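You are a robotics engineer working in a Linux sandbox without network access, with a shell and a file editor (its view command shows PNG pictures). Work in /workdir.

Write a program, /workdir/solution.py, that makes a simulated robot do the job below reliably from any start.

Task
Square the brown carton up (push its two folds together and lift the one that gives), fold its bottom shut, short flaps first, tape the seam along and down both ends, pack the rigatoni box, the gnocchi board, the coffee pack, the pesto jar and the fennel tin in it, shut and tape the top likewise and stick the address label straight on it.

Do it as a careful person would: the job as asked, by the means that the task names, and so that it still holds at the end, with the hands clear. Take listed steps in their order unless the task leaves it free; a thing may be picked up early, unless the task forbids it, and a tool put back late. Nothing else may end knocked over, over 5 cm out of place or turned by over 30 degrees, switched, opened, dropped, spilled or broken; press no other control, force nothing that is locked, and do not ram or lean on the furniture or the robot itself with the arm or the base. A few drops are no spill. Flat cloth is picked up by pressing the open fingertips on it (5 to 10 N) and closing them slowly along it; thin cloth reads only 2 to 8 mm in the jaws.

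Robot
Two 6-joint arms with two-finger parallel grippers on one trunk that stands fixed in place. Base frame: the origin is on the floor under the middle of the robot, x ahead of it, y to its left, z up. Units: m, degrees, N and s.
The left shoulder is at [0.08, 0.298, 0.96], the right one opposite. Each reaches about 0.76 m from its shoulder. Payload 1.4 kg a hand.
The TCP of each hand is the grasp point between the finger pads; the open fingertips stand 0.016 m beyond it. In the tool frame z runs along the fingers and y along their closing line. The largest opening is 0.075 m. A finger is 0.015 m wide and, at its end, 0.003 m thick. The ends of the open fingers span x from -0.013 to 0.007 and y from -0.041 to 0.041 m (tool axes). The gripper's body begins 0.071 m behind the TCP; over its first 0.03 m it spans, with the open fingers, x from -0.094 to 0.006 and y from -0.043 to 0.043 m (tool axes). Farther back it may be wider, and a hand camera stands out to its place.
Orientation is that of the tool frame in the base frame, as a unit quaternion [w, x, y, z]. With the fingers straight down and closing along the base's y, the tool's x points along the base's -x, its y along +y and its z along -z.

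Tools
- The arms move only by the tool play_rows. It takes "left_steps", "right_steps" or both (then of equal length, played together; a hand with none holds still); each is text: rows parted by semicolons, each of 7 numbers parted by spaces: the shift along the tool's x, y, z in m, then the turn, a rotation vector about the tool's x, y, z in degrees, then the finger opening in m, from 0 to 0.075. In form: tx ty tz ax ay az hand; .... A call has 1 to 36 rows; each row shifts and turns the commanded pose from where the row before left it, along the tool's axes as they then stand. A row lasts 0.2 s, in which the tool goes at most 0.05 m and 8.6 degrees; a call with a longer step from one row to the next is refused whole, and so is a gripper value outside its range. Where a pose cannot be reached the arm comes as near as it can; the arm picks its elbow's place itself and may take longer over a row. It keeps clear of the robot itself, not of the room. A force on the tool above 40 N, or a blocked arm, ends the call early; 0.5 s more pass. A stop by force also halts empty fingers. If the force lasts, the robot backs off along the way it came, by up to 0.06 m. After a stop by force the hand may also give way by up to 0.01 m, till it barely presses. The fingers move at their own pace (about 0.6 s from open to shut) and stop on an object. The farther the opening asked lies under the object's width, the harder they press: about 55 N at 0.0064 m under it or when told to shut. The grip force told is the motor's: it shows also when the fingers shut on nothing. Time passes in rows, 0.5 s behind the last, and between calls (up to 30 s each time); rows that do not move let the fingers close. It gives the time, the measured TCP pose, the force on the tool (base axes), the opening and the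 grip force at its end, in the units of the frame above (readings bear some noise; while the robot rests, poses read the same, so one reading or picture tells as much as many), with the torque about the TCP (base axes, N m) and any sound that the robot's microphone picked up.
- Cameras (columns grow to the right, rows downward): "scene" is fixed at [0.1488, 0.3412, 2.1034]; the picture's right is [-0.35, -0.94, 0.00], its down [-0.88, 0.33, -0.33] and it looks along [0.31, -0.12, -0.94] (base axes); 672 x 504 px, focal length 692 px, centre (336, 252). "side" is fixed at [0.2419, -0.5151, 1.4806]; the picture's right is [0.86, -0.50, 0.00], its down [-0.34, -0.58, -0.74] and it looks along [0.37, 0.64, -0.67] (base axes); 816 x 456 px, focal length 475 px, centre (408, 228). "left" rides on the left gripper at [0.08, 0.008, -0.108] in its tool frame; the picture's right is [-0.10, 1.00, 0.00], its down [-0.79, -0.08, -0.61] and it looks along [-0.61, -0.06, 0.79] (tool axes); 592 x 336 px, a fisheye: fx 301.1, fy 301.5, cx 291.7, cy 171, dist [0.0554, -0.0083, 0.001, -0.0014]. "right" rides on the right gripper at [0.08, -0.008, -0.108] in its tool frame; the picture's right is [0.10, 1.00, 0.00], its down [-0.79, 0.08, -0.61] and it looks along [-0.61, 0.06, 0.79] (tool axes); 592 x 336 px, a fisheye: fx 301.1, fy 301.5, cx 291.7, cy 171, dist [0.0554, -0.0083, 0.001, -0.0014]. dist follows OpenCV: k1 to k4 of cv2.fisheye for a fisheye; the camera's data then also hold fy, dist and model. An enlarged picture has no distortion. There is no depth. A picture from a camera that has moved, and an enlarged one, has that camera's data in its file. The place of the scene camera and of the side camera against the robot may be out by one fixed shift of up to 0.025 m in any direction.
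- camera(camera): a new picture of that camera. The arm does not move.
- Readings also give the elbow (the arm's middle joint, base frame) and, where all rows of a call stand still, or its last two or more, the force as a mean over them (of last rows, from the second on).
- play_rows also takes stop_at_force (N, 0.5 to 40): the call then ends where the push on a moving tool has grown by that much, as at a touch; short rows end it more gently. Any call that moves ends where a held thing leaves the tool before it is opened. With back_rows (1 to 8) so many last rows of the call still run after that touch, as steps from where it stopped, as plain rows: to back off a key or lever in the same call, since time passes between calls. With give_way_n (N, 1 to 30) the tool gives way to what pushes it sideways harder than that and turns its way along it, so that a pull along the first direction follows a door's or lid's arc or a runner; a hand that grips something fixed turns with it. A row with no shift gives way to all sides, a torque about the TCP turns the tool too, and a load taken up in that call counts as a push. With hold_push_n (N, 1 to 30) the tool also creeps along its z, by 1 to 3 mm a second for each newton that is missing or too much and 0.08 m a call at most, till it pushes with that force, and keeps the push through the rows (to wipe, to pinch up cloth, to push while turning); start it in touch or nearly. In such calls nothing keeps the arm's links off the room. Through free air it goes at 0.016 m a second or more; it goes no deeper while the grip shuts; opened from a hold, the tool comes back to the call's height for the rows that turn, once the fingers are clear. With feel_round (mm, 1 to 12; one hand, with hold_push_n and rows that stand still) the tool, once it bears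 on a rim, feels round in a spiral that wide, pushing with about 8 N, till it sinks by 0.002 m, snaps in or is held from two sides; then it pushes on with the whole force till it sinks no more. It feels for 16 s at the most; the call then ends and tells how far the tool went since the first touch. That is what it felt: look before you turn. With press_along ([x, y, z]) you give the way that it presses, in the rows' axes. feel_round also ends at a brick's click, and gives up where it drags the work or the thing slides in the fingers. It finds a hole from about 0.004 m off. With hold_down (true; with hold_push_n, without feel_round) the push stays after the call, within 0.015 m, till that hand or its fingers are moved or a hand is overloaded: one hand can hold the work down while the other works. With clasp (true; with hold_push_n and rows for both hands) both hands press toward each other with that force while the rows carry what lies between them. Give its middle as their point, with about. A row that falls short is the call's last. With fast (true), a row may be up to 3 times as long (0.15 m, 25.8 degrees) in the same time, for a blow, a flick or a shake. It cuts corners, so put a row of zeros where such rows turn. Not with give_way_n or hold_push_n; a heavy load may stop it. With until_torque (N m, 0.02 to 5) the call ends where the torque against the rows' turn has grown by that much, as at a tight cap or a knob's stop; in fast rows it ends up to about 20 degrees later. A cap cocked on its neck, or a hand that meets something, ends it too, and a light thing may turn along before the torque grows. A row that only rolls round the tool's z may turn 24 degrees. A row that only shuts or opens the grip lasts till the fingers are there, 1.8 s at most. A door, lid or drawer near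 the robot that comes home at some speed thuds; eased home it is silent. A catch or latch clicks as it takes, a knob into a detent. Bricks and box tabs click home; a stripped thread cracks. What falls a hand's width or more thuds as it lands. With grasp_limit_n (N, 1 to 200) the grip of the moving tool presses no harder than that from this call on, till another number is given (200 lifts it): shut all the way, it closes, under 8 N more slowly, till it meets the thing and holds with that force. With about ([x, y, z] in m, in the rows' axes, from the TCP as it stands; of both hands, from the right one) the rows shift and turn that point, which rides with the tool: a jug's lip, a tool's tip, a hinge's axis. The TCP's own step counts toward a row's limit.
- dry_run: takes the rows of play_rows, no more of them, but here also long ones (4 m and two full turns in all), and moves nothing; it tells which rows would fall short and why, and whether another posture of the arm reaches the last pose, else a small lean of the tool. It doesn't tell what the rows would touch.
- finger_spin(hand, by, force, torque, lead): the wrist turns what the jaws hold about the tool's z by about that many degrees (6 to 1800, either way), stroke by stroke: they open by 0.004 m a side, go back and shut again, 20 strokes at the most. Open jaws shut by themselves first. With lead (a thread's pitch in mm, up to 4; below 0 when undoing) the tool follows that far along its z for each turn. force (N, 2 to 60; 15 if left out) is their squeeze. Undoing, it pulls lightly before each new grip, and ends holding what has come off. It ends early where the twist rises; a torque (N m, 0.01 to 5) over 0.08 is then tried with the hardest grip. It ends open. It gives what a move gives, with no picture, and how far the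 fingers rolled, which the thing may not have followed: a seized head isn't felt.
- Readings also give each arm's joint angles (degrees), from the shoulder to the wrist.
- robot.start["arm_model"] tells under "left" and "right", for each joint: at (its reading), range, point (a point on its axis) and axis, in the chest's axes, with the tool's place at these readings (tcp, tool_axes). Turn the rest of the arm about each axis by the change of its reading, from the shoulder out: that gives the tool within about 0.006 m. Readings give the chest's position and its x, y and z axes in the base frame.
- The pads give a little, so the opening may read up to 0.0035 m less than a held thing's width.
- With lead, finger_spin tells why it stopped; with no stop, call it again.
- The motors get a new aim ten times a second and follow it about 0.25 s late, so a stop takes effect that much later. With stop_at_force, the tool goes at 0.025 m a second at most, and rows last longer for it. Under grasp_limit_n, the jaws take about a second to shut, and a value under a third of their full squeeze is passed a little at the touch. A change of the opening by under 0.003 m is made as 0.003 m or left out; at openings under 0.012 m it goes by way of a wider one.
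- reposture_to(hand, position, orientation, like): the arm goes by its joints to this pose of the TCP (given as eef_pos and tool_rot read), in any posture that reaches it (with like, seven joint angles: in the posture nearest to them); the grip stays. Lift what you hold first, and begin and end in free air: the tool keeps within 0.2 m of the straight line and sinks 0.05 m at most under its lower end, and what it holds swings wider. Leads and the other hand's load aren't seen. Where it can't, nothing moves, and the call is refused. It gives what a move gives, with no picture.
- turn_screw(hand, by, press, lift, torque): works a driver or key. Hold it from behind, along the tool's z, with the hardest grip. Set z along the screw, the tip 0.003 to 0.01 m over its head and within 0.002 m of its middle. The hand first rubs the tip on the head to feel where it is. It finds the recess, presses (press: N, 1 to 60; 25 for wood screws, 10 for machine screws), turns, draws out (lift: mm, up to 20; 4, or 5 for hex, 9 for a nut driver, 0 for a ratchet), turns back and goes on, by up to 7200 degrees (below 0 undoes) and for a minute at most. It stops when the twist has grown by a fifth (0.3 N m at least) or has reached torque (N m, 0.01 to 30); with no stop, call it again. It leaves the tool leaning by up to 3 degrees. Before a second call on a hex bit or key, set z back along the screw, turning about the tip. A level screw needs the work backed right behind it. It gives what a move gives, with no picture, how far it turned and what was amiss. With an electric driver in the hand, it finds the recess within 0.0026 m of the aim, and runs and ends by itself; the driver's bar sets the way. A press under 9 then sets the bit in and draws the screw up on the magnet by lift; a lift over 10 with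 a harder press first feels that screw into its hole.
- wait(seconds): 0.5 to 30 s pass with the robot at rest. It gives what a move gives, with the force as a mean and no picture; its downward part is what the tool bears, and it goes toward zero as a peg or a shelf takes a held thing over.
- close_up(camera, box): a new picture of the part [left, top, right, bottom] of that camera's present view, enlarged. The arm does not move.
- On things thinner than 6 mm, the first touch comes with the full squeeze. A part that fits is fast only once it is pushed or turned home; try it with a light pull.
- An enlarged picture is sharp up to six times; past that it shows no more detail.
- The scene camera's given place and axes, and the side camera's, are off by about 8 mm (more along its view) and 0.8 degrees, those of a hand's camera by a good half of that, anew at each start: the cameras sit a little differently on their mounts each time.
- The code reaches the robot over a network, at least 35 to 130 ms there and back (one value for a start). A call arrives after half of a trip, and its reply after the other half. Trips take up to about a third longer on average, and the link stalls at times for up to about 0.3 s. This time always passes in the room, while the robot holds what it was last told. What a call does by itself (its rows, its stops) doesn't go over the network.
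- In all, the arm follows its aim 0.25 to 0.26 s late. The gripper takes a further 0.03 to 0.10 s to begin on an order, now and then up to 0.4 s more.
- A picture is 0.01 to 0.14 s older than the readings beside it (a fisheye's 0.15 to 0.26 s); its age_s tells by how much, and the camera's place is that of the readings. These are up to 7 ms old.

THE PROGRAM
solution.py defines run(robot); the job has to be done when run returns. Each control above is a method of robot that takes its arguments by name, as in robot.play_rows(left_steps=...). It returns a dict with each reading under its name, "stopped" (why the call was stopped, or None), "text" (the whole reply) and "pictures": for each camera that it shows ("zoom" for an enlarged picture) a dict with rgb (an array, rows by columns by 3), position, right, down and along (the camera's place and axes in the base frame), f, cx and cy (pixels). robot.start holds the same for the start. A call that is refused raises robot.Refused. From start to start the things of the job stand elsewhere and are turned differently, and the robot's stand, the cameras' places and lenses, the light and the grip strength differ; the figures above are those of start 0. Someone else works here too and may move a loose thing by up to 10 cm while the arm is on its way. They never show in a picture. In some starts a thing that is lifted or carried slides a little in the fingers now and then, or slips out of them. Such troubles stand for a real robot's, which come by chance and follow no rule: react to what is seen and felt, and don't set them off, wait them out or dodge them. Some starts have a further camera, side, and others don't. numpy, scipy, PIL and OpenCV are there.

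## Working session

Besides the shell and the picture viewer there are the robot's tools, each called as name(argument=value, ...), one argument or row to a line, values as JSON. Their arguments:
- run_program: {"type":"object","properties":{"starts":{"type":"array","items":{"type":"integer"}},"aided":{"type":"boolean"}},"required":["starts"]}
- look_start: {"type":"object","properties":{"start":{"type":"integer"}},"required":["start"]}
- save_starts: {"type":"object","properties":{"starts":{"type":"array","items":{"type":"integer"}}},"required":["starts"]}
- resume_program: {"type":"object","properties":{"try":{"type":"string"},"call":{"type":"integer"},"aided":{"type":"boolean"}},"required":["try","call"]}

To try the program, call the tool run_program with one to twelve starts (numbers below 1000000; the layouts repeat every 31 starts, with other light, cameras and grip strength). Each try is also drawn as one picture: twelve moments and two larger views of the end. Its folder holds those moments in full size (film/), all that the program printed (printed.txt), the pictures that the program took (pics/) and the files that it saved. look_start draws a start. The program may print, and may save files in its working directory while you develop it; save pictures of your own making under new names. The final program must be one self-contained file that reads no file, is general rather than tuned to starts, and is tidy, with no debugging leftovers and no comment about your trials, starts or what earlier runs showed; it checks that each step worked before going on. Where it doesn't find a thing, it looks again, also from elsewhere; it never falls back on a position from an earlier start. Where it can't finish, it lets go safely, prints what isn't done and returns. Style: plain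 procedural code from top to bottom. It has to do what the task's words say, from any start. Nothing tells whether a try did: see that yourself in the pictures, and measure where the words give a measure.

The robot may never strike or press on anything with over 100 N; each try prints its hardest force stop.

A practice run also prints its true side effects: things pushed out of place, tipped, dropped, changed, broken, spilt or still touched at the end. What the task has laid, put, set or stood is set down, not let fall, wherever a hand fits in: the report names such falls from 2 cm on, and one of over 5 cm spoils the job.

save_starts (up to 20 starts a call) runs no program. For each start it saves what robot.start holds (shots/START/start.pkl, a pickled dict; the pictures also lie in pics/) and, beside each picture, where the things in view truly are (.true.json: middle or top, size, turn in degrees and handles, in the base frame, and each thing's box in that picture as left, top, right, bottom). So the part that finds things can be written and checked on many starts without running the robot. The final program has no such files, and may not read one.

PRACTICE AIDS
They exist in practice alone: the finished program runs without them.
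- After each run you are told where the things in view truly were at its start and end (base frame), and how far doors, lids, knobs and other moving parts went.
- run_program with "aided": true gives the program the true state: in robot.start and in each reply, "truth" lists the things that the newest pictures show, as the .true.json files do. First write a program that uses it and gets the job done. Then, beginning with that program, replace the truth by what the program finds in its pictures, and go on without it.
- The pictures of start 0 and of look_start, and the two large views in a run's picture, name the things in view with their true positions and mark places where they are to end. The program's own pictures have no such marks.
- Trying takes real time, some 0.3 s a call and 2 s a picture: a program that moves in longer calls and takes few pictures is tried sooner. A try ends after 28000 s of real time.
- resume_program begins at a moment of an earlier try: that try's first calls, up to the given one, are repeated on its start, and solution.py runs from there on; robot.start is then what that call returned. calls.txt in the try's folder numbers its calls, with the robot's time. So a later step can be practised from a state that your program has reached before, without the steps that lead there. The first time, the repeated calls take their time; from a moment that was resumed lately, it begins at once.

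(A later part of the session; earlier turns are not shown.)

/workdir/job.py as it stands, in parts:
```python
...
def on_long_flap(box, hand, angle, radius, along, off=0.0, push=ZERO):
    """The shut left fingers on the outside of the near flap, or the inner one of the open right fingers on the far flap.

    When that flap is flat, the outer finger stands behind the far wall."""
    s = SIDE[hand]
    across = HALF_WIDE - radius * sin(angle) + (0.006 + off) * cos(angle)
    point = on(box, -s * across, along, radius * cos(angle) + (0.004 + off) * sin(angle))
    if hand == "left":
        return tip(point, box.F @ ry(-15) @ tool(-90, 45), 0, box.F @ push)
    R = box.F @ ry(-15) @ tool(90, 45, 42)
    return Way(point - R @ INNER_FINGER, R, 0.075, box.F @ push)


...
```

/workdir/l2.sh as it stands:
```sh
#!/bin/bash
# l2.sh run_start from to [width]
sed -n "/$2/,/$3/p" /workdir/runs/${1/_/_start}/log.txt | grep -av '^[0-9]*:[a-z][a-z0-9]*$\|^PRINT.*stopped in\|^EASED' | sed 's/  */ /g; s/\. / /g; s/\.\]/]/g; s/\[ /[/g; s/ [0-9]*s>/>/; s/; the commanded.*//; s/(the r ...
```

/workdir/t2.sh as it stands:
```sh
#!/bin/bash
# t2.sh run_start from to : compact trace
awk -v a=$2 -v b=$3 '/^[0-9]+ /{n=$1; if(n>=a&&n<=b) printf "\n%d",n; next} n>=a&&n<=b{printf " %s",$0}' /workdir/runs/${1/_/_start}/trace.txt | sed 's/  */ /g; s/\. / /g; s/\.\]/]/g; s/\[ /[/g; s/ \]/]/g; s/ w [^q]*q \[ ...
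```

```bash
cd /workdir; ./l2.sh 062_50 '<s0' END 900; echo; ./l2.sh 062_55 '<turn0' END 900; echo; ./l2.sh 062_57 '<turn0' END 600; echo; ./l2.sh 062_61 '<s4' END 600; echo; for n in 33 49 51 52 54 56 57 58 60 61; do echo -n "$n: "; grep -E '^(edge|up|on|sunk|over|far wall|cut) ' runs/062_start$n/log.txt | tr -d '[].' | tr -s ' ' | sed 's/far wall/fw/' | tr '\n' '|'; echo; done
```

```text
<s0 50>|room 49 35 [-0.02 0.06 0 ] 0|L60 36,-13/2 s0.80 a2|L71 36,-11/2 s0.89 off [-1 16] a2|room 4 9 [0 0 0] 0|L82 36,-5/3 g1 s0.85 off [-5 52] a1|room 82 33 [0 -0.06 -1.37] 0.1|L92 35,-10/2 s0.90 a1|L103 35,-8/2 s0.89 a1|room 20 13 [0 -0.04 0 ] 0|L113 35,-11/1 s0.88 a2|L124 35,-9/1 s0.90 off [-2 17] a2|room 20 10 [0 -0.02 0 ] 0|L134 35,-10/1 s0.88 off [-0 13] a1|PRINT 134 Not done (the folds do not give): squaring the carton up, standing it bottom up, folding the bottom,|square_up need|END 140 238.6

<turn0 161>|gun 1.57 0.98|gun 1.34 1.44|handle 1.42 [7 5] 1.0 9.0|!! 168 right hand out of reach, approached as far as the arm can: row 4 (row 4: the arm would meet the robot's|169:STOP bbf=52 fbf=52 lbf=88|PRINT 169 out of reach|!! 174 right hand out of reach, approached as far as the arm can: row 1 (row 1: the arm would meet the robot's|175:STOP bbf=52 fbf=52 lbf=88|!! 176 right hand out of reach, approached as far as the arm can: row 1 (row 1: the arm would meet the robot's|177:STOP bbf=52 fbf=52 lbf=88|PRINT 177 out of reach|!! 182 right hand out of reach, approached as far as the arm can: row 1 (row 1: the arm would meet the robot's|183:STOP bbf=52 fbf=52 lbf=88|!! 184 right hand out of reach, approached as far as the arm can: row 1 (row 1: the arm would meet the robot's|185:STOP bbf=52 fbf=52 lbf=88|PRINT 185 Not done (out of reach): taping the bottom, turning it over, packing,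 fol

<turn0 179>|gun 1.65 1.19|gun 1.54 1.39|handle 1.37 [-3 -6] 0.0 12.0|edge 10|up [-1 20 26]|on [-3 37 23]|sunk -2|!! 206 heard: snap, rip|over [-1 12 -18]|far wall [-3 -2 -18]|!! 222 heard: snap|cut 52 -0|gun 1.65 1.22|back [4 12] 2.0|L236 42,-11/50 s0.83|L247 45,-10/-1 s0.80|marks [1 1 1] [23 24 23 23] [1 1 1 1]|PRINT 254 Not done (bare): taping the bottom, turning it over, packing, folding the top, taping the top, stick|tape_bottom tape_seam is_taped|END 260 462.7

<s4 263>|L275 43,-7/-1 s0.68|PRINT 295 Not done (the carton is not to be seen as it should stand): turning it over, packing, folding the to|turn_upright stand_up locate locate|END 296 559.8

33: edge 12|up -1 19 25|on -3 35 22|sunk -2|over -2 10 -20|fw -2 1 -22|cut 52 2|edge 12|up -5 20 23|on -4 34 23|sunk 0|over -3 10 -21|fw -5 0 -24|cut 52 2|
49: edge 11|up 0 15 26|on -0 34 24|sunk -8|over 1 11 -20|fw -1 -2 -22|cut 52 -3|edge 9|up -0 17 25|on -3 33 23|sunk -6|over 0 8 -21|fw 3 1 -25|cut 52 -1|
51: edge 14|up -0 20 26|on -3 35 24|sunk -1|over 0 10 -17|fw -2 -4 -19|cut 52 -4|edge 13|up -1 17 25|on -2 31 23|sunk -4|over -1 7 -18|fw 0 -0 -22|cut 52 -2|
52: edge 6|up 1 20 24|on -2 38 24|sunk 5|over -0 11 -18|fw -3 -3 -21|cut 52 -2|edge 8|up -1 19 25|on -4 35 23|sunk 6|over -0 8 -18|fw -2 -4 -22|cut 52 -5|
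54: edge 10|up -1 19 25|on -2 35 22|sunk 0|over -2 10 -20|fw -4 -5 -19|cut 52 -6|edge 13|up 1 15 23|on -4 36 22|sunk -3|over -0 13 -20|fw -3 -4 -22|cut 52 -6|
56: edge 9|up -2 15 24|on -2 33 25|sunk -8|over -1 10 -18|fw -1 1 -22|cut 52 2|edge 10|up -2 23 26|on -3 38 25|sunk -6|over -0 14 -18|fw -3 2 -20|cut 52 3|
57: edge 10|up -1 20 26|on -3 37 23|sunk -2|over -1 12 -18|fw -3 -2 -18|cut 52 -0|
58: edge 118|up -3 21 24|on -2 37 24|sunk 14|over -5 4 -16|fw -22 -37 -4|edge 10|up 0 20 26|on -2 35 22|sunk -4|over 0 12 -18|fw -1 -1 -20|cut 52 -0|edge 10|up 1 18 28|on -2 32 23|sunk -1|over 1 7 -19|fw 2 0 -22|cut 52 -1|
60: edge 7|up 1 20 26|on -3 36 23|sunk -4|over -0 10 -15|fw -3 -5 -17|cut 52 -4|edge 8|up -1 14 28|on -2 31 27|sunk -12|over -1 10 -16|fw -3 -2 -19|cut 52 -1|
61: edge 16|up -1 22 26|on -2 36 23|sunk 1|over -1 13 -17|fw -5 -4 -17|cut 52 -3|
```

```bash
cd /workdir; ./t2.sh 062_57 194 209 150; echo; ./t2.sh 062_54 158 172 150 | grep -v camera | tail -9; ./l2.sh 062_49 '<turn1' END 900; echo;  ./l2.sh 062_58 '<s8' END 600;  ./l2.sh 062_58 '<turn0' '<turn0' 300
```

```text
194 r [.544 -.212 .875] e [-4 1 2] ff [0 0 0] F [3 -1 -1]
195 l [.358 -.062 .94] e [-1 0 -3] ff [4 -3 -20] F [-4 6 21] r [.528 -.2 .875] e [-3 7 5] ff [-7 6 0] F [0 -3 -6]
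196 r [.523 -.195 .884] e [1 4 0] ff [-8 5 -1] F [4 -6 -8]
197 r [.521 -.194 .905] e [2 4 0] ff [-9 3 1] F [6 -6 -7]
198 r [.52 -.194 .923] e [3 4 4] ff [-9 4 1] F [-2 -2 -8]
200 r [.523 -.196 .961] e [-13 10 2] ff [-1 1 0] F [8 -2 0]
201 r [.505 -.181 .961] e [-8 3 -1] ff [0 0 0] F [7 -2 0]
202 l [.358 -.062 .94] e [-3 1 -6] ff [0 0 -20] F [-3 3 21] r [.505 -.181 .951] e [-8 6 2] ff [-1 1 -7] F [3 -1 7]  ['heard: rip']
203 r [.498 -.176 .951] e [-1 2 2] ff [0 0 -8] F [4 -2 8]
204 r [.481 -.162 .952] e [11 -3 0] ff [0 0 -8] F [4 -1 6]
205 r [.446 -.133 .951] e [1 1 0] ff [-1 0 -8] F [-5 1 0]
206 r [.411 -.105 .951] e [1 -2 0] ff [-2 -1 -8] F [5 -1 7]  ['heard: snap, rip']
208 l [.463 .116 1.017] e [2 0 0] ff [0 0 0] F [-7 -2 -2]
209 r [.392 -.089 .951] e [-3 3 -1] ff [-2 -1 -8] F [4 0 6]  ['heard: rip']

164 r [.388 -.498 .75] e [1 1 -2] ff [0 0 0] F [-2 0 2]
165 r [.402 -.522 .75] e [2 2 -2] ff [0 0 0] F [-2 3 2]
166 r [.59 -.474 .819] e [2 1 -1] ff [0 0 0] F [0 0 -6]
167 r [.59 -.473 1.009] e [1 -1 -1] ff [0 0 0] F [-2 3 -7]
168 l [.354 -.061 1.037] e [-4 2 0] ff [0 0 0] F [-1 2 0]
169 l [.354 -.061 .997] e [-4 -1 -2] ff [0 0 0] F [4 -5 2]
170 l [.354 -.061 .94] e [-7 2 -6] ff [0 0 -20] F [-3 3 21]
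171 r [.54 -.218 .979] e [-6 3 -2] ff [0 0 0] F [-7 3 -10]
172 r [.539 -.211 .981] e [-7 3 -4] ff [0 0 0] F [9 -3 2]
<turn1 473>|gun 1.58 0.72|gun 1.39 1.49|handle 1.48 [10 2] 1.0 4.0|!! 492 heard: snap, rip|edge 9|up [-0 17 25]|on [-3 33 23]|sunk -6|over [0 8 -21]|!! 512 heard: snap, rip|far wall [3 1 -25]|!! 517 heard: snap, rip, snap|cut 52 -1|gun 1.55 1.12|back [4 14] 8.0|L531 44,-10/49 s0.80|L542 46,-4/-13 s0.81|marks [1 7 10] [1 3 15 14] [41 40 39 38]|L560 44,-10/51 s0.75|<turn1 560>|gun 1.58 0.76|gun 1.30 1.48|handle 1.48 [9 2] 1.0 4.0|!! 573 row 13 (left): F 44 N |574:STOP bbf=90 btf=90 fbf=90 ftf=90 lbf=90 ltf=90 rtf=90|gun 1.55 1.10|gun 1.22 1.48|back [-3 -16] 6.0|L590 44,-10/51 s0.83|L601 45,-5/-16 s0.79 off [-10 -8]|marks [2 7 9] [2 2 14 13] [50 43 42 41]|PRINT 608 Not sure: the tape holds, but it is not seen all along the seam and down both ends.|<s8 608>|label add 1.66 e[0 -2] -90|L615 45,-5/-16 s0.76|<label 615>|still 1.66 1|label w 0.0|left 1.66|PRINT 622 the label is still on its feede

<s8 715>|label add 1.72 e[3 -0] 89|L722 45,4/-3 s0.80|L733 40,0/-25 s0.66|<label 733>|still 1.73 0|label w 0.00|PRINT 739 the jaws have caught the label's feeder|label add 1.73 e[2 -0] -90|L751 39,0/-26 s0.75|<label 751>|still 1.73 0|label w 0.00|PRINT 757 the jaws have caught the label's feeder|label add 1.74 e[2 -0] -90|L769 39,0/-26 s0.77|<label 769>|still 1.74 0|label w 0.00|PRINT 775 the jaws have caught the label's feeder|label add 1.75 e[2 -0] -90|L787 39,0/-26 s0.79|L798 41,3/-16 s0.72|<label 798>|still 1.75 0|label w 0.00|PRINT 804 the jaws have caught the label's feeder|L813 41,3/-17
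<turn0 139>|gun 1.47 0.80|gun 1.40 1.49|handle 1.31 [-1 -1] 0.0 18.0|edge 118|up [-3 21 24]|on [-2 37 24]|sunk 14|over [-5 4 -16]|far wall [-22 -37 -4]|PRINT 188 the tape is not cut|!! 195 row 11 (right): the held thing left the tool|196:STOP bbf=52 fbf=52 lbf=88 rbf=88|gun 0.71 0.38|gun 1.69 0.24|g
```

```bash
cd /workdir; tl() { awk -v a=$2 -v b=$3 -v h=$4 '/^[0-9]/{n=$1} n>=a&&n<=b&&$1==h{print n,$0}' runs/062_start$1/trace.txt | sed -E 's/ +/ /g; s/0\./\./g; s/\. / /g; s/\.\]/]/g; s/\[ /[/g' | cut -c1-${5:-175}; }; tl 49 616 621 r; tl 58 734 738 r; grep -h "label w" runs/062_start*/log.txt | tr '\n' ' '; echo; tl 49 489 493 r 100; tl 49 571 573 l; grep EASED runs/062_start{49,58}/log.txt | cut -c1-150; grep -A3 '^168 ' runs/062_start55/trace.txt | cut -c1-330; for n in 33 51 52 54 56 57 60 61; do awk '/^[0-9]/{n=$1} $1=="l"&&/ff \[ *-?0\. +-?0\. -20\.\]/{print}' runs/062_start$n/trace.txt | head -1 | grep -o 'F \[[^]]*\]' | tr -s ' ' | tr '\n' ' '; done
```

```text
616 r cmd [.471 -.305 .915] err [-12 -8 -19] rot [-2 3 ] ff [ ] F [-4 1 ] w .0296 q [-9.9, -2.6, .0, 143.2, -7.6, 84.0, 82.0]
617 r cmd [.501 -.305 .815] err [-16 -12 -21] rot [-2 3 -] ff [ ] F [ 3] w .0296 q [-1.9, 36.3, .0, 153.0, -71.4, 81.6, 83.5]
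619 r cmd [.541 -.305 .815] err [-15 -12 -19] rot [-2 2 ] ff [ ] F [-2 - 6] w .0294 q [-9.8, 43.7, .0, 144.9, -76.8, 81.9, 84.5]
620 r cmd [.541 -.305 .815] err [-15 -11 -2] rot [-2 2 ] ff [ ] F [-1 - 1] w .0000 q [-9.7, 43.9, .0, 144.8, -76.6, 81.9, 84.8]
621 r cmd [.461 -.305 .915] err [-11 -9 -2] rot [-1 3 -] ff [ ] F [  -3] w .0000 q [-11.0, -4.8, .0, 15.5, -18.0, 82.6, 82.5]
734 r cmd [.687 -.202 .915] err [4 1 5] rot [-12 11 8] ff [ ] F [-7 -3 -1] w .0299 q [2.7, 52.1, .0, 65.4, 19.1, 144.2, 113.6]
735 r cmd [.708 -.224 .815] err [6 4 9] rot [1 -2 1] ff [ ] F [-7 -1 4] w .0299 q [19.7, 71.0, .0, 74.1, -35.4, 151.1, 109.2]
737 r cmd [.737 -.252 .815] err [4 1 1] rot [1 -2 1] ff [ ] F [-15 4 5] w .0299 q [16.7, 78.9, .0, 65.0, -46.0, 149.5, 99.0]
738 r cmd [.737 -.252 .815] err [5 1 ] rot [ - 1] ff [ ] F [-13 3 3] w .0034 q [16.6, 79.6, .0, 64.8, -45.5, 148.6, 97.9]
label w 0.0004 label w 0.0 label w 0.0 label w 0.0 label w 0.0 label w 0.0003 label w 0.0003 label w 0.0 label w 0.0 label w 0.0034 label w 0.0037 label w 0.0034 label w 0.0037 label w 0.0 
489 r cmd [.558 -.196 .792] err [-3 5 7] rot [1  ] ff [ ] F [-5 1 -2] w .0218 q [-7.0, 36.8, .0, 79.
490 r cmd [.542 -.183 .792] err [8 5] rot [2 - 1] ff [-7 6 ] F [1 -4 -5] w .0218 q [-5.7, 33.5, .0, 
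491 r cmd [.538 -.179 .801] err [4 2] rot [1  1] ff [-9 4 -] F [14 -6 -5] w .0218 q [-5.5, 32.4, .0,
492 r cmd [.536 -.178 .822] err [1 3 -1] rot [1 - 1] ff [-9 4 ] F [7 -5 -7] w .0220 q [-5.2, 3.6, .0
493 r cmd [.536 -.177 .84 ] err [3 3 -1] rot [1 - 1] ff [-9 4 1] F [13 -6 -4] w .0220 q [-5.2, 3.1, 
571 l cmd [.376 -.044 .954] err [-1 -2 -5] rot [ 1 -1] ff [ ] F [-4 5 -1] w .0700 q [49.1, 16.0, .0, 96.5, 3.2, 95.2, 4.6]
572 l cmd [.376 -.044 .914] err [-2 -3 -4] rot [  -1] ff [ ] F [1 - 2] w .0700 q [49.2, 17.8, .0, 103.3, 21.5, 95.3, 4.7]
573 l cmd [.376 -.044 .857] err [-14 9 -1] rot [2 3 -1] ff [  -2] F [-6 6 16] w .0450 q [49.3, 2.7, .0, 111.0, 13.9, 95.1, 5.2]
runs/062_start49/log.txt:EASED right 154 tried [ 0.55 -0.24  1.  ] [ -9.  65.  14. 107.  26. -80.] 23deg 0mm
runs/062_start49/log.txt:EASED left 203 cut_tape [0.47 0.09 1.11] [ 11.  51.  14. 105.  25. -79.] 21deg 0mm
runs/062_start49/log.txt:EASED left 210 tried [0.47 0.09 1.1 ] [ 11.  46.  22.  99.  26. -77.] 15deg 0mm
runs/062_start58/log.txt:EASED right 135 tried [ 0.55 -0.24  1.  ] [ -9.  65.  14. 107.  26. -80.] 23deg 0mm
runs/062_start58/log.txt:EASED right 192 put_back [ 0.4  -0.48  1.12] [-41.  20.  52.  99.  72. 114.] 14deg 0mm
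runs/062_start58/log.txt:EASED right 286 clasp [ 0.53 -0.25  1.  ] [-10.  65.  14. 113.  26. -86.] 28deg 0mm
runs/062_start58/log.txt:EASED right 472 back_off [0.36 0.1  0.96] [  57.   63.   14.  103.   88. -108.] 19deg 0mm
runs/062_start58/log.txt:EASED right 798 take_label [ 0.7  -0.18  0.92] [ 22.  66.  40.  42. 150. 144.] 29deg 0mm
168 play_rows t=303.6 real=3.5 {}
    r cmd [ 0.283 -0.451  0.75 ] err [-0.  2. 55.] rot [-0.  0.  1.] ff [0. 0. 0.] F [0. 1. 2.] w 0.0700 q [-53.7, 2.4, 0.0, 148.5, 21.2, 70.8, 114.6]
    !! None ["right hand out of reach, approached as far as the arm can: row 4 (row 4: the arm would meet the robot's body; short by 0.004 m and 0.0 degrees)"]
169 close_up t=303.6 real=1.4 {'camera': 'side', 'box': [245, 135, 634, 352]}
F [-4. 4. 21.] F [-3. 4. 21.] F [-3. 2. 21.] F [-3. 3. 21.] F [-2. 3. 21.] F [-3. 4. 20.] F [-4. 4. 20.] F [-4. 3. 22.] 
```

```bash
cd /workdir && ls && wc -l kin.py mot.py see.py plan.py job.py pack.py dev.py x.py && cat build.py && cat f5.py && cat f4.py
```

```text
a1.py
a2.py
a3.py
ana.py
bak1
bak2
bak3
build.py
cal.pkl
cal.py
cal2.pkl
cal2.py
cal3.py
cal4.py
col.py
dev.py
dry.py
dry2.py
e1.py
e10.py
e11.py
e12.py
e13.py
e14.py
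e15.py
e16.py
e17.py
e18.py
e19.py
e2.py
e20.py
e21.py
e22.py
e23.py
e24.py
e25.py
e3.py
e4.py
e5.py
e6.py
e7.py
e8.py
e8b.py
e8c.py
e9.py
ed.py
f1.py
f2.py
f3.py
f4.py
f5.py
g1.py
g1d.py
gen.py
job.py
job_old.py
job_v2.py
job_v3.py
kin.py
l2.sh
lay.py
lg.sh
log.txt
mont.py
mot.py
pack.py
parts.txt
pics
plan.py
rs.sh
runs
see.py
sh.sh
shots
slot.py
solution.py
start0
t.py
t1.py
t2.sh
tab.py
tcal.pkl
tcal.py
tp.py
tr.sh
util.py
v
vgood.py
vhov.py
vloc.py
vtape.py
x.py
   100 kin.py
   216 mot.py
   413 see.py
   169 plan.py
   803 job.py
   404 pack.py
   124 dev.py
     0 x.py
  2229 total
import sys,base64,zlib,pickle,os,glob
# usage: build.py exp.py [run_start markname|call]...
parts=open('parts.txt').read().split()
s=''.join(open(f).read() for f in parts)+open('dev.py').read()
R={}
for run,at in zip(sys.argv[2::2],sys.argv[3::2]):
    d=glob.glob('runs/%03d_*'%int(run.split('_')[0]))
    d=[x for x in d if '_' not in run or x.endswith('start'+run.split('_')[1])][0]
    if at.isdigit():
        f=open(d+'/states.pkl','rb'); st=None
        while True:
            try: x=pickle.load(f)
            except EOFError: break
            if x[0]<=int(at): st=x
        b=pickle.dumps(st)
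    else: b=open(d+'/mark_%s.pkl'%at,'rb').read()
    n=pickle.loads(b)[0]; t=[float(l.split()[1]) for l in open(d+'/calls.txt') if l.split() and l.split()[0]==str(n)]
    R[t[0] if t else 0]=base64.b64encode(zlib.compress(b)).decode(); print('resume',d,'at call',n,t)
s+='RESUME=%r\n'%R
s+=open('x.py').read()+open(sys.argv[1]).read()
compile(s,'solution.py','exec'); open('solution.py','w').write(s)
def main(robot):
    global is_taped
    PEEK[0]=("hang","hooked","half","down","slid","spread","wall")
    inner=is_taped
    def is_taped(box):
        if inner(box): return True
        inspect(box,'bare%d'%NC[0])
        if not S.packed: raise Unfinished('bare')
    whole(robot)
def main(robot):
    PEEK[0]=("hang","hooked","pinch","taken","label0","label1","label2","label3","half","down")
    whole(robot)
```

```bash
cd /workdir && cat kin.py mot.py
```

```text
from collections import namedtuple
from contextlib import suppress

import cv2
import numpy as np
from scipy.spatial.transform import Rotation as Rot

TABLE = 0.74
SIDE = {"left": 1.0, "right": -1.0}
LIMITS = np.array([[-148, 173], [-88, 118], [2, 175], [-88, 88], [2, 178], [-118, 118]], float)
DOWN = np.diag([-1.0, 1.0, -1.0])
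WRIST_TO_TCP = np.array([0.044, 0.0, 0.1664])
X, Y, Z = np.eye(3)


def vec(*a):
    return np.array(a, float)


def unit(v):
    v = np.asarray(v, float)
    return v / (np.linalg.norm(v) + 1e-12)


def rx(a):
    c, s = np.cos(np.radians(a)), np.sin(np.radians(a))
    return np.array([[1, 0, 0], [0, c, -s], [0, s, c]])


def ry(a):
    c, s = np.cos(np.radians(a)), np.sin(np.radians(a))
    return np.array([[c, 0, s], [0, 1, 0], [-s, 0, c]])


def rz(a):
    c, s = np.cos(np.radians(a)), np.sin(np.radians(a))
    return np.array([[c, -s, 0], [s, c, 0], [0, 0, 1]])


def turn(v):
    return Rot.from_rotvec(np.radians(v)).as_matrix()


def turn_of(R):
    return np.degrees(Rot.from_matrix(R).as_rotvec())


def wrap(a):
    return (a + 180.0) % 360.0 - 180.0


def sin(a):
    return np.sin(np.radians(a))


def cos(a):
    return np.cos(np.radians(a))


def ramp(a, xs, ys):
    return float(np.interp(a, xs, ys))


def bearing(v):
    return np.degrees(np.arctan2(v[1], v[0]))


def arm_points(hand, q):
    """Shoulder, elbow, wrist pitch joint, wrist middle, TCP and tool axes for six joint angles."""
    s = SIDE[hand]
    A = rz(-s * q[0])
    shoulder = vec(0.06, 0.3 * s, 0.96) + A @ vec(0.02, 0, 0)
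    elbow = shoulder + A @ ry(q[1]) @ vec(0, 0, 0.264)
    pitch = elbow + A @ ry(q[1] + q[2]) @ vec(-0.06, 0, 0.245)
    wrist = pitch + A @ ry(q[1] + q[2] + q[3]) @ vec(0, 0, 0.074)
    R = A @ ry(q[1] + q[2] + q[3] - 180) @ rx(s * (q[4] - 90)) @ DOWN @ rz(-s * q[5])
    return shoulder, elbow, pitch, wrist, wrist + R @ WRIST_TO_TCP, R


def solve_arm(hand, p, R):
    """Joint angles for a TCP pose and the smallest margin to a limit in degrees (below 0: out of reach)."""
    s = SIDE[hand]
    w = p - R @ WRIST_TO_TCP - vec(0.06, 0.3 * s, 0.96)
    az = np.degrees(np.arctan2(w[1], w[0]))
    M = rz(-az) @ R
    z = M[:, 2]
    yaw = np.degrees(np.arcsin(np.clip(z[1], -1, 1)))
    phi = wrap(np.degrees(np.arctan2(-z[0], -z[2])) + 45) - 45
    N = (ry(phi) @ rx(yaw) @ DOWN).T @ M
    roll = np.degrees(np.arctan2(N[1, 0], N[0, 0]))
    r = np.hypot(w[0], w[1]) - 0.02 + 0.074 * np.sin(np.radians(phi))
    h = w[2] + 0.074 * np.cos(np.radians(phi))
    a, b, d = 0.264, 0.25224, np.hypot(r, h)
    c = (d * d - a * a - b * b) / (2 * a * b)
    bend = np.arccos(np.clip(c, -1, 1))
    q2 = np.degrees(np.arctan2(r, h) - np.arctan2(b * np.sin(bend), a + b * np.cos(bend)))
    q3 = np.degrees(bend) + 13.76
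    q = vec(-s * az, q2, q3, phi + 180 - q2 - q3, 90 + s * yaw, -s * roll)
    margin = min((q - LIMITS[:, 0]).min(), (LIMITS[:, 1] - q).min(), (a + b - d) * 1000)
    return q, margin


STIFFNESS = vec(380, 430, 230, 23, 13, 11)
TIP = vec(-0.003, 0.0, 0.016)
ZERO = np.zeros(3)
Way = namedtuple("Way", "p R grip push", defaults=(None, ZERO))


class State:
    """What the program knows: the robot, its last reply and the commanded poses."""


class Stopped(Exception):
    """A move did not get through."""


class Unfinished(Exception):
    """A step of the job cannot be done."""


S = State()


def read_pose(hand):
    w = S.last[hand + "_tool_rot"]
    return vec(*S.last[hand + "_eef_pos"]), Rot.from_quat([w[1], w[2], w[3], w[0]]).as_matrix()


def offset_pose(hand, p, R, offsets):
    """The pose that the tool has when the joints stand so many degrees further."""
    q = solve_arm(hand, p, R)[0]
    p0, R0 = arm_points(hand, q)[4:]
    p1, R1 = arm_points(hand, q + offsets)[4:]
    return p + p1 - p0, R1 @ R0.T @ R


def true_pose(hand, p, R, errors):
    """Where the tool is when it reads so. The errors begin with six of the joints and three of the arm's place."""
    p, R = offset_pose(hand, p, R, errors[:6])
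    return p + errors[6:9], R


def pose(hand):
    return true_pose(hand, *read_pose(hand), S.errors[hand])


def width(hand):
    return S.last[hand + "_grip_width"]


def call(tool, **args):
    reply = getattr(S.robot, tool)(**args)
    if "left_eef_pos" in reply:
        S.last = reply
    S.snapped |= any("heard" in line and "snap" in line for line in reply["text"].splitlines())
    return reply


def begin(robot):
    S.robot, S.last = robot, robot.start
    S.errors = {"left": np.zeros(15), "right": np.zeros(15), "scene": np.zeros(6)}
    S.white, S.adrift, S.sources, S.snapped = {}, set(), {}, False
    S.load = {h: (0.0, ZERO) for h in SIDE}
    S.point, S.into = {h: TIP for h in SIDE}, ZERO
    S.first = {h: read_pose(h) for h in SIDE}
    S.sent = dict(S.first)
    S.goods, S.shapes, S.packed, S.label, S.around, S.doubted = {}, dict(GOODS), [], None, [], ZERO
    S.gun, S.gun_home, S.gun_taken = None, None, False
    S.edge, S.bounds = 0.0, vec(0.68, 0.44)
    S.cmd = {h: Way(*pose(h), 0.075) for h in SIDE}


def tool(azimuth, tilt=0.0, roll=0.0):
    """Tool axes: fingers down, leant by tilt so that they point along the azimuth, rolled about themselves."""
    return rz(azimuth) @ ry(-tilt) @ DOWN @ rz(roll)


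def tip(p, R, grip=None, push=ZERO):
    """The waypoint that puts the middle between the fingertips at p."""
    return Way(p - R @ TIP, R, grip, push)


def blend(a, b, t):
    return Way(a.p + t * (b.p - a.p), a.R @ turn(t * turn_of(a.R.T @ b.R)), b.grip, a.push + t * (b.push - a.push))


def eased(hand, p, R, spare=3.0):
    """The pose, turned about the working point or drawn in as little as keeps the joints off their ends."""
    point = p + R @ S.point[hand]
    for _ in range(40):
        q = solve_arm(hand, point - R @ S.point[hand], R)[0]
        allowed = np.clip(q, LIMITS[:, 0] + spare, LIMITS[:, 1] - spare)
        shoulder, _, pitch, _, _, R = arm_points(hand, allowed)
        if q[2] < 28:
            axis = np.cross(pitch - point, shoulder - point)
            if np.linalg.norm(axis) > 0.04:
                R = turn(unit(axis)) @ R
            else:
                point = point + 0.002 * unit(shoulder - point)
        elif np.abs(q - allowed).max() < 1:
            break
    return point - R @ S.point[hand], R


def command(hand, way):
    """The pose to ask for, so that the soft joints come to rest at the waypoint under its push and the load."""
    bend = np.zeros(6)
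    weight, centre = S.load[hand]
    if weight or way.push.any():
        q = solve_arm(hand, way.p, way.R)[0]
        near = [arm_points(hand, q + d)[4:] for d in np.vstack([np.zeros(6), 0.1 * np.eye(6)])]
        work = np.array([(p + R @ S.point[hand]) @ way.push + (p + R @ centre)[2] * weight for p, R in near])
        bend = np.degrees((work[1:] - work[0]) / np.radians(0.1) / STIFFNESS)
    errors = S.errors[hand]
    return eased(hand, *offset_pose(hand, way.p - errors[6:9], way.R, bend - errors[:6]))


def play(paths, step=0.03, swing=7.0, rest=0, **options):
    """Takes each hand through its list of waypoints; the lists run in step."""
    rows = {h: [] for h in paths}
    at = {h: S.cmd[h] for h in paths}
    sent = {h: S.sent[h] for h in paths}
    for k in range(max(len(w) for w in paths.values())):
        goal, n = {}, 1
        for h, ways in paths.items():
            g = Way(*ways[min(k, len(ways) - 1)])
            goal[h] = g._replace(grip=at[h].grip) if g.grip is None else g
            (p0, R0), sent[h] = sent[h], command(h, g)
            n = max(n, np.linalg.norm(sent[h][0] - p0) / step, np.linalg.norm(turn_of(R0.T @ sent[h][1])) / swing)
        n = int(np.ceil(n - 1e-6))
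        for h in paths:
            rows[h] += [blend(at[h], goal[h], (i + 1) / n) for i in range(n)]
        at = goal
    for h in rows:
        rows[h] += [rows[h][-1]] * rest
    for k in range(0, len(rows[h]), 36):
        for h in rows:
            text = []
            for way in rows[h][k:k + 36]:
                (p0, R0), (p1, R1) = S.sent[h], command(h, way)
                shift, spin = R0.T @ (p1 - p0), turn_of(R0.T @ R1)
                part = 1 / max(1.0, np.linalg.norm(shift) / 0.049, np.linalg.norm(spin) / 8.5)
                text.append("%.5f %.5f %.5f %.3f %.3f %.3f %.4f" % (*(part * shift), *(part * spin), way.grip))
                S.sent[h], S.cmd[h] = (p0 + R0 @ (part * shift), R0 @ turn(part * spin)), way
            options[h + "_steps"] = ";".join(text)
        reply = call("play_rows", **options)
        if reply["stopped"] or "out of reach" in reply["text"]:
            for h in rows:
                S.sent[h], S.cmd[h] = read_pose(h), Way(*pose(h), S.cmd[h].grip)
            S.adrift |= set(rows)
            raise Stopped(reply["stopped"] or "out of reach")


def contact(hand, way=None):
    """Where the hand's working point is, or would be at a waypoint."""
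    p, R = pose(hand) if way is None else way[:2]
    return p + R @ S.point[hand]


def effort(hand):
    """The force that the working point exerts, judged by how far it lags behind its waypoint."""
    way = S.cmd[hand]
    q = solve_arm(hand, way.p, way.R)[0]
    near = np.array([contact(hand, arm_points(hand, q + d)[4:]) for d in np.vstack([np.zeros(6), 0.1 * np.eye(6)])])
    lever = (near[1:] - near[0]) / np.radians(0.1)
    softness = lever.T @ (lever / STIFFNESS[:, None]) + 0.0006 * np.eye(3)
    return way.push + np.linalg.solve(softness, contact(hand, way) - contact(hand))


def guide(hand, ways, most=3.0, **options):
    """Like play for one hand, but makes up for what holds it back. Along its push the hand follows the surface."""
    for way in ways:
        into, drag = unit(way.push), effort(hand)
        for normal in (S.into, into):
            drag = drag - normal * (normal @ drag)
        drag *= min(1.0, most / (np.linalg.norm(drag) + 1e-9))
        depth = np.clip(into @ (contact(hand) - contact(hand, way)), -0.012, 0.012) if S.into @ into > 0.9 else 0.0
        S.into = into
        play({hand: [way._replace(p=way.p + depth * into, push=way.push + drag)]}, **options)


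def raised(way, by, grip=None):
    return Way(way.p + by * Z, way.R, grip)


def drawn_back(way, by):
    return Way(way.p - by * way.R @ Z, way.R, way.grip)


def joint_path(hand, *postures):
    """Waypoints along which the joints turn evenly from one posture to the next."""
    postures = [solve_arm(hand, *S.cmd[hand][:2])[0], *postures]
    return [Way(*arm_points(hand, a + t * (b - a))[4:], 0.075)
            for a, b in zip(postures, postures[1:]) for t in np.linspace(0.25, 1, 4)]


def swing_path(hand, goal, n=6):
    """Waypoints along which the joints turn evenly. The working point goes round the shoulder and rises early or sinks late."""
    start, axis = S.cmd[hand], vec(0.06, 0.3 * SIDE[hand], 0)
    q0, q1 = (solve_arm(hand, *eased(hand, *way[:2]))[0] for way in (start, goal))
    a, b = (contact(hand, way) - axis for way in (start, goal))
    angle, ways = wrap(bearing(b) - bearing(a)), []
    for t in np.arange(1, n) / n:
        point = axis + rz(t * angle) @ (a + t * (rz(-angle) @ b - a)) + t * (1 - t) * abs(b[2] - a[2]) * Z
        R = arm_points(hand, q0 + t * (q1 - q0))[5]
        ways.append(Way(point - R @ S.point[hand], R, goal.grip))
    return ways + [goal]


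def travel(goals, rest=0):
    """Takes the hands through free air. One that was stopped on an earlier move is given its place afresh."""
    play({h: swing_path(h, way) for h, way in goals.items()}, step=0.035, rest=rest)
    for hand in S.adrift & set(goals):
        x, y, z, w = Rot.from_matrix(S.sent[hand][1]).as_quat().tolist()
        call("reposture_to", hand=hand, position=S.sent[hand][0].tolist(), orientation=[w, x, y, z])
        S.adrift.remove(hand)
```

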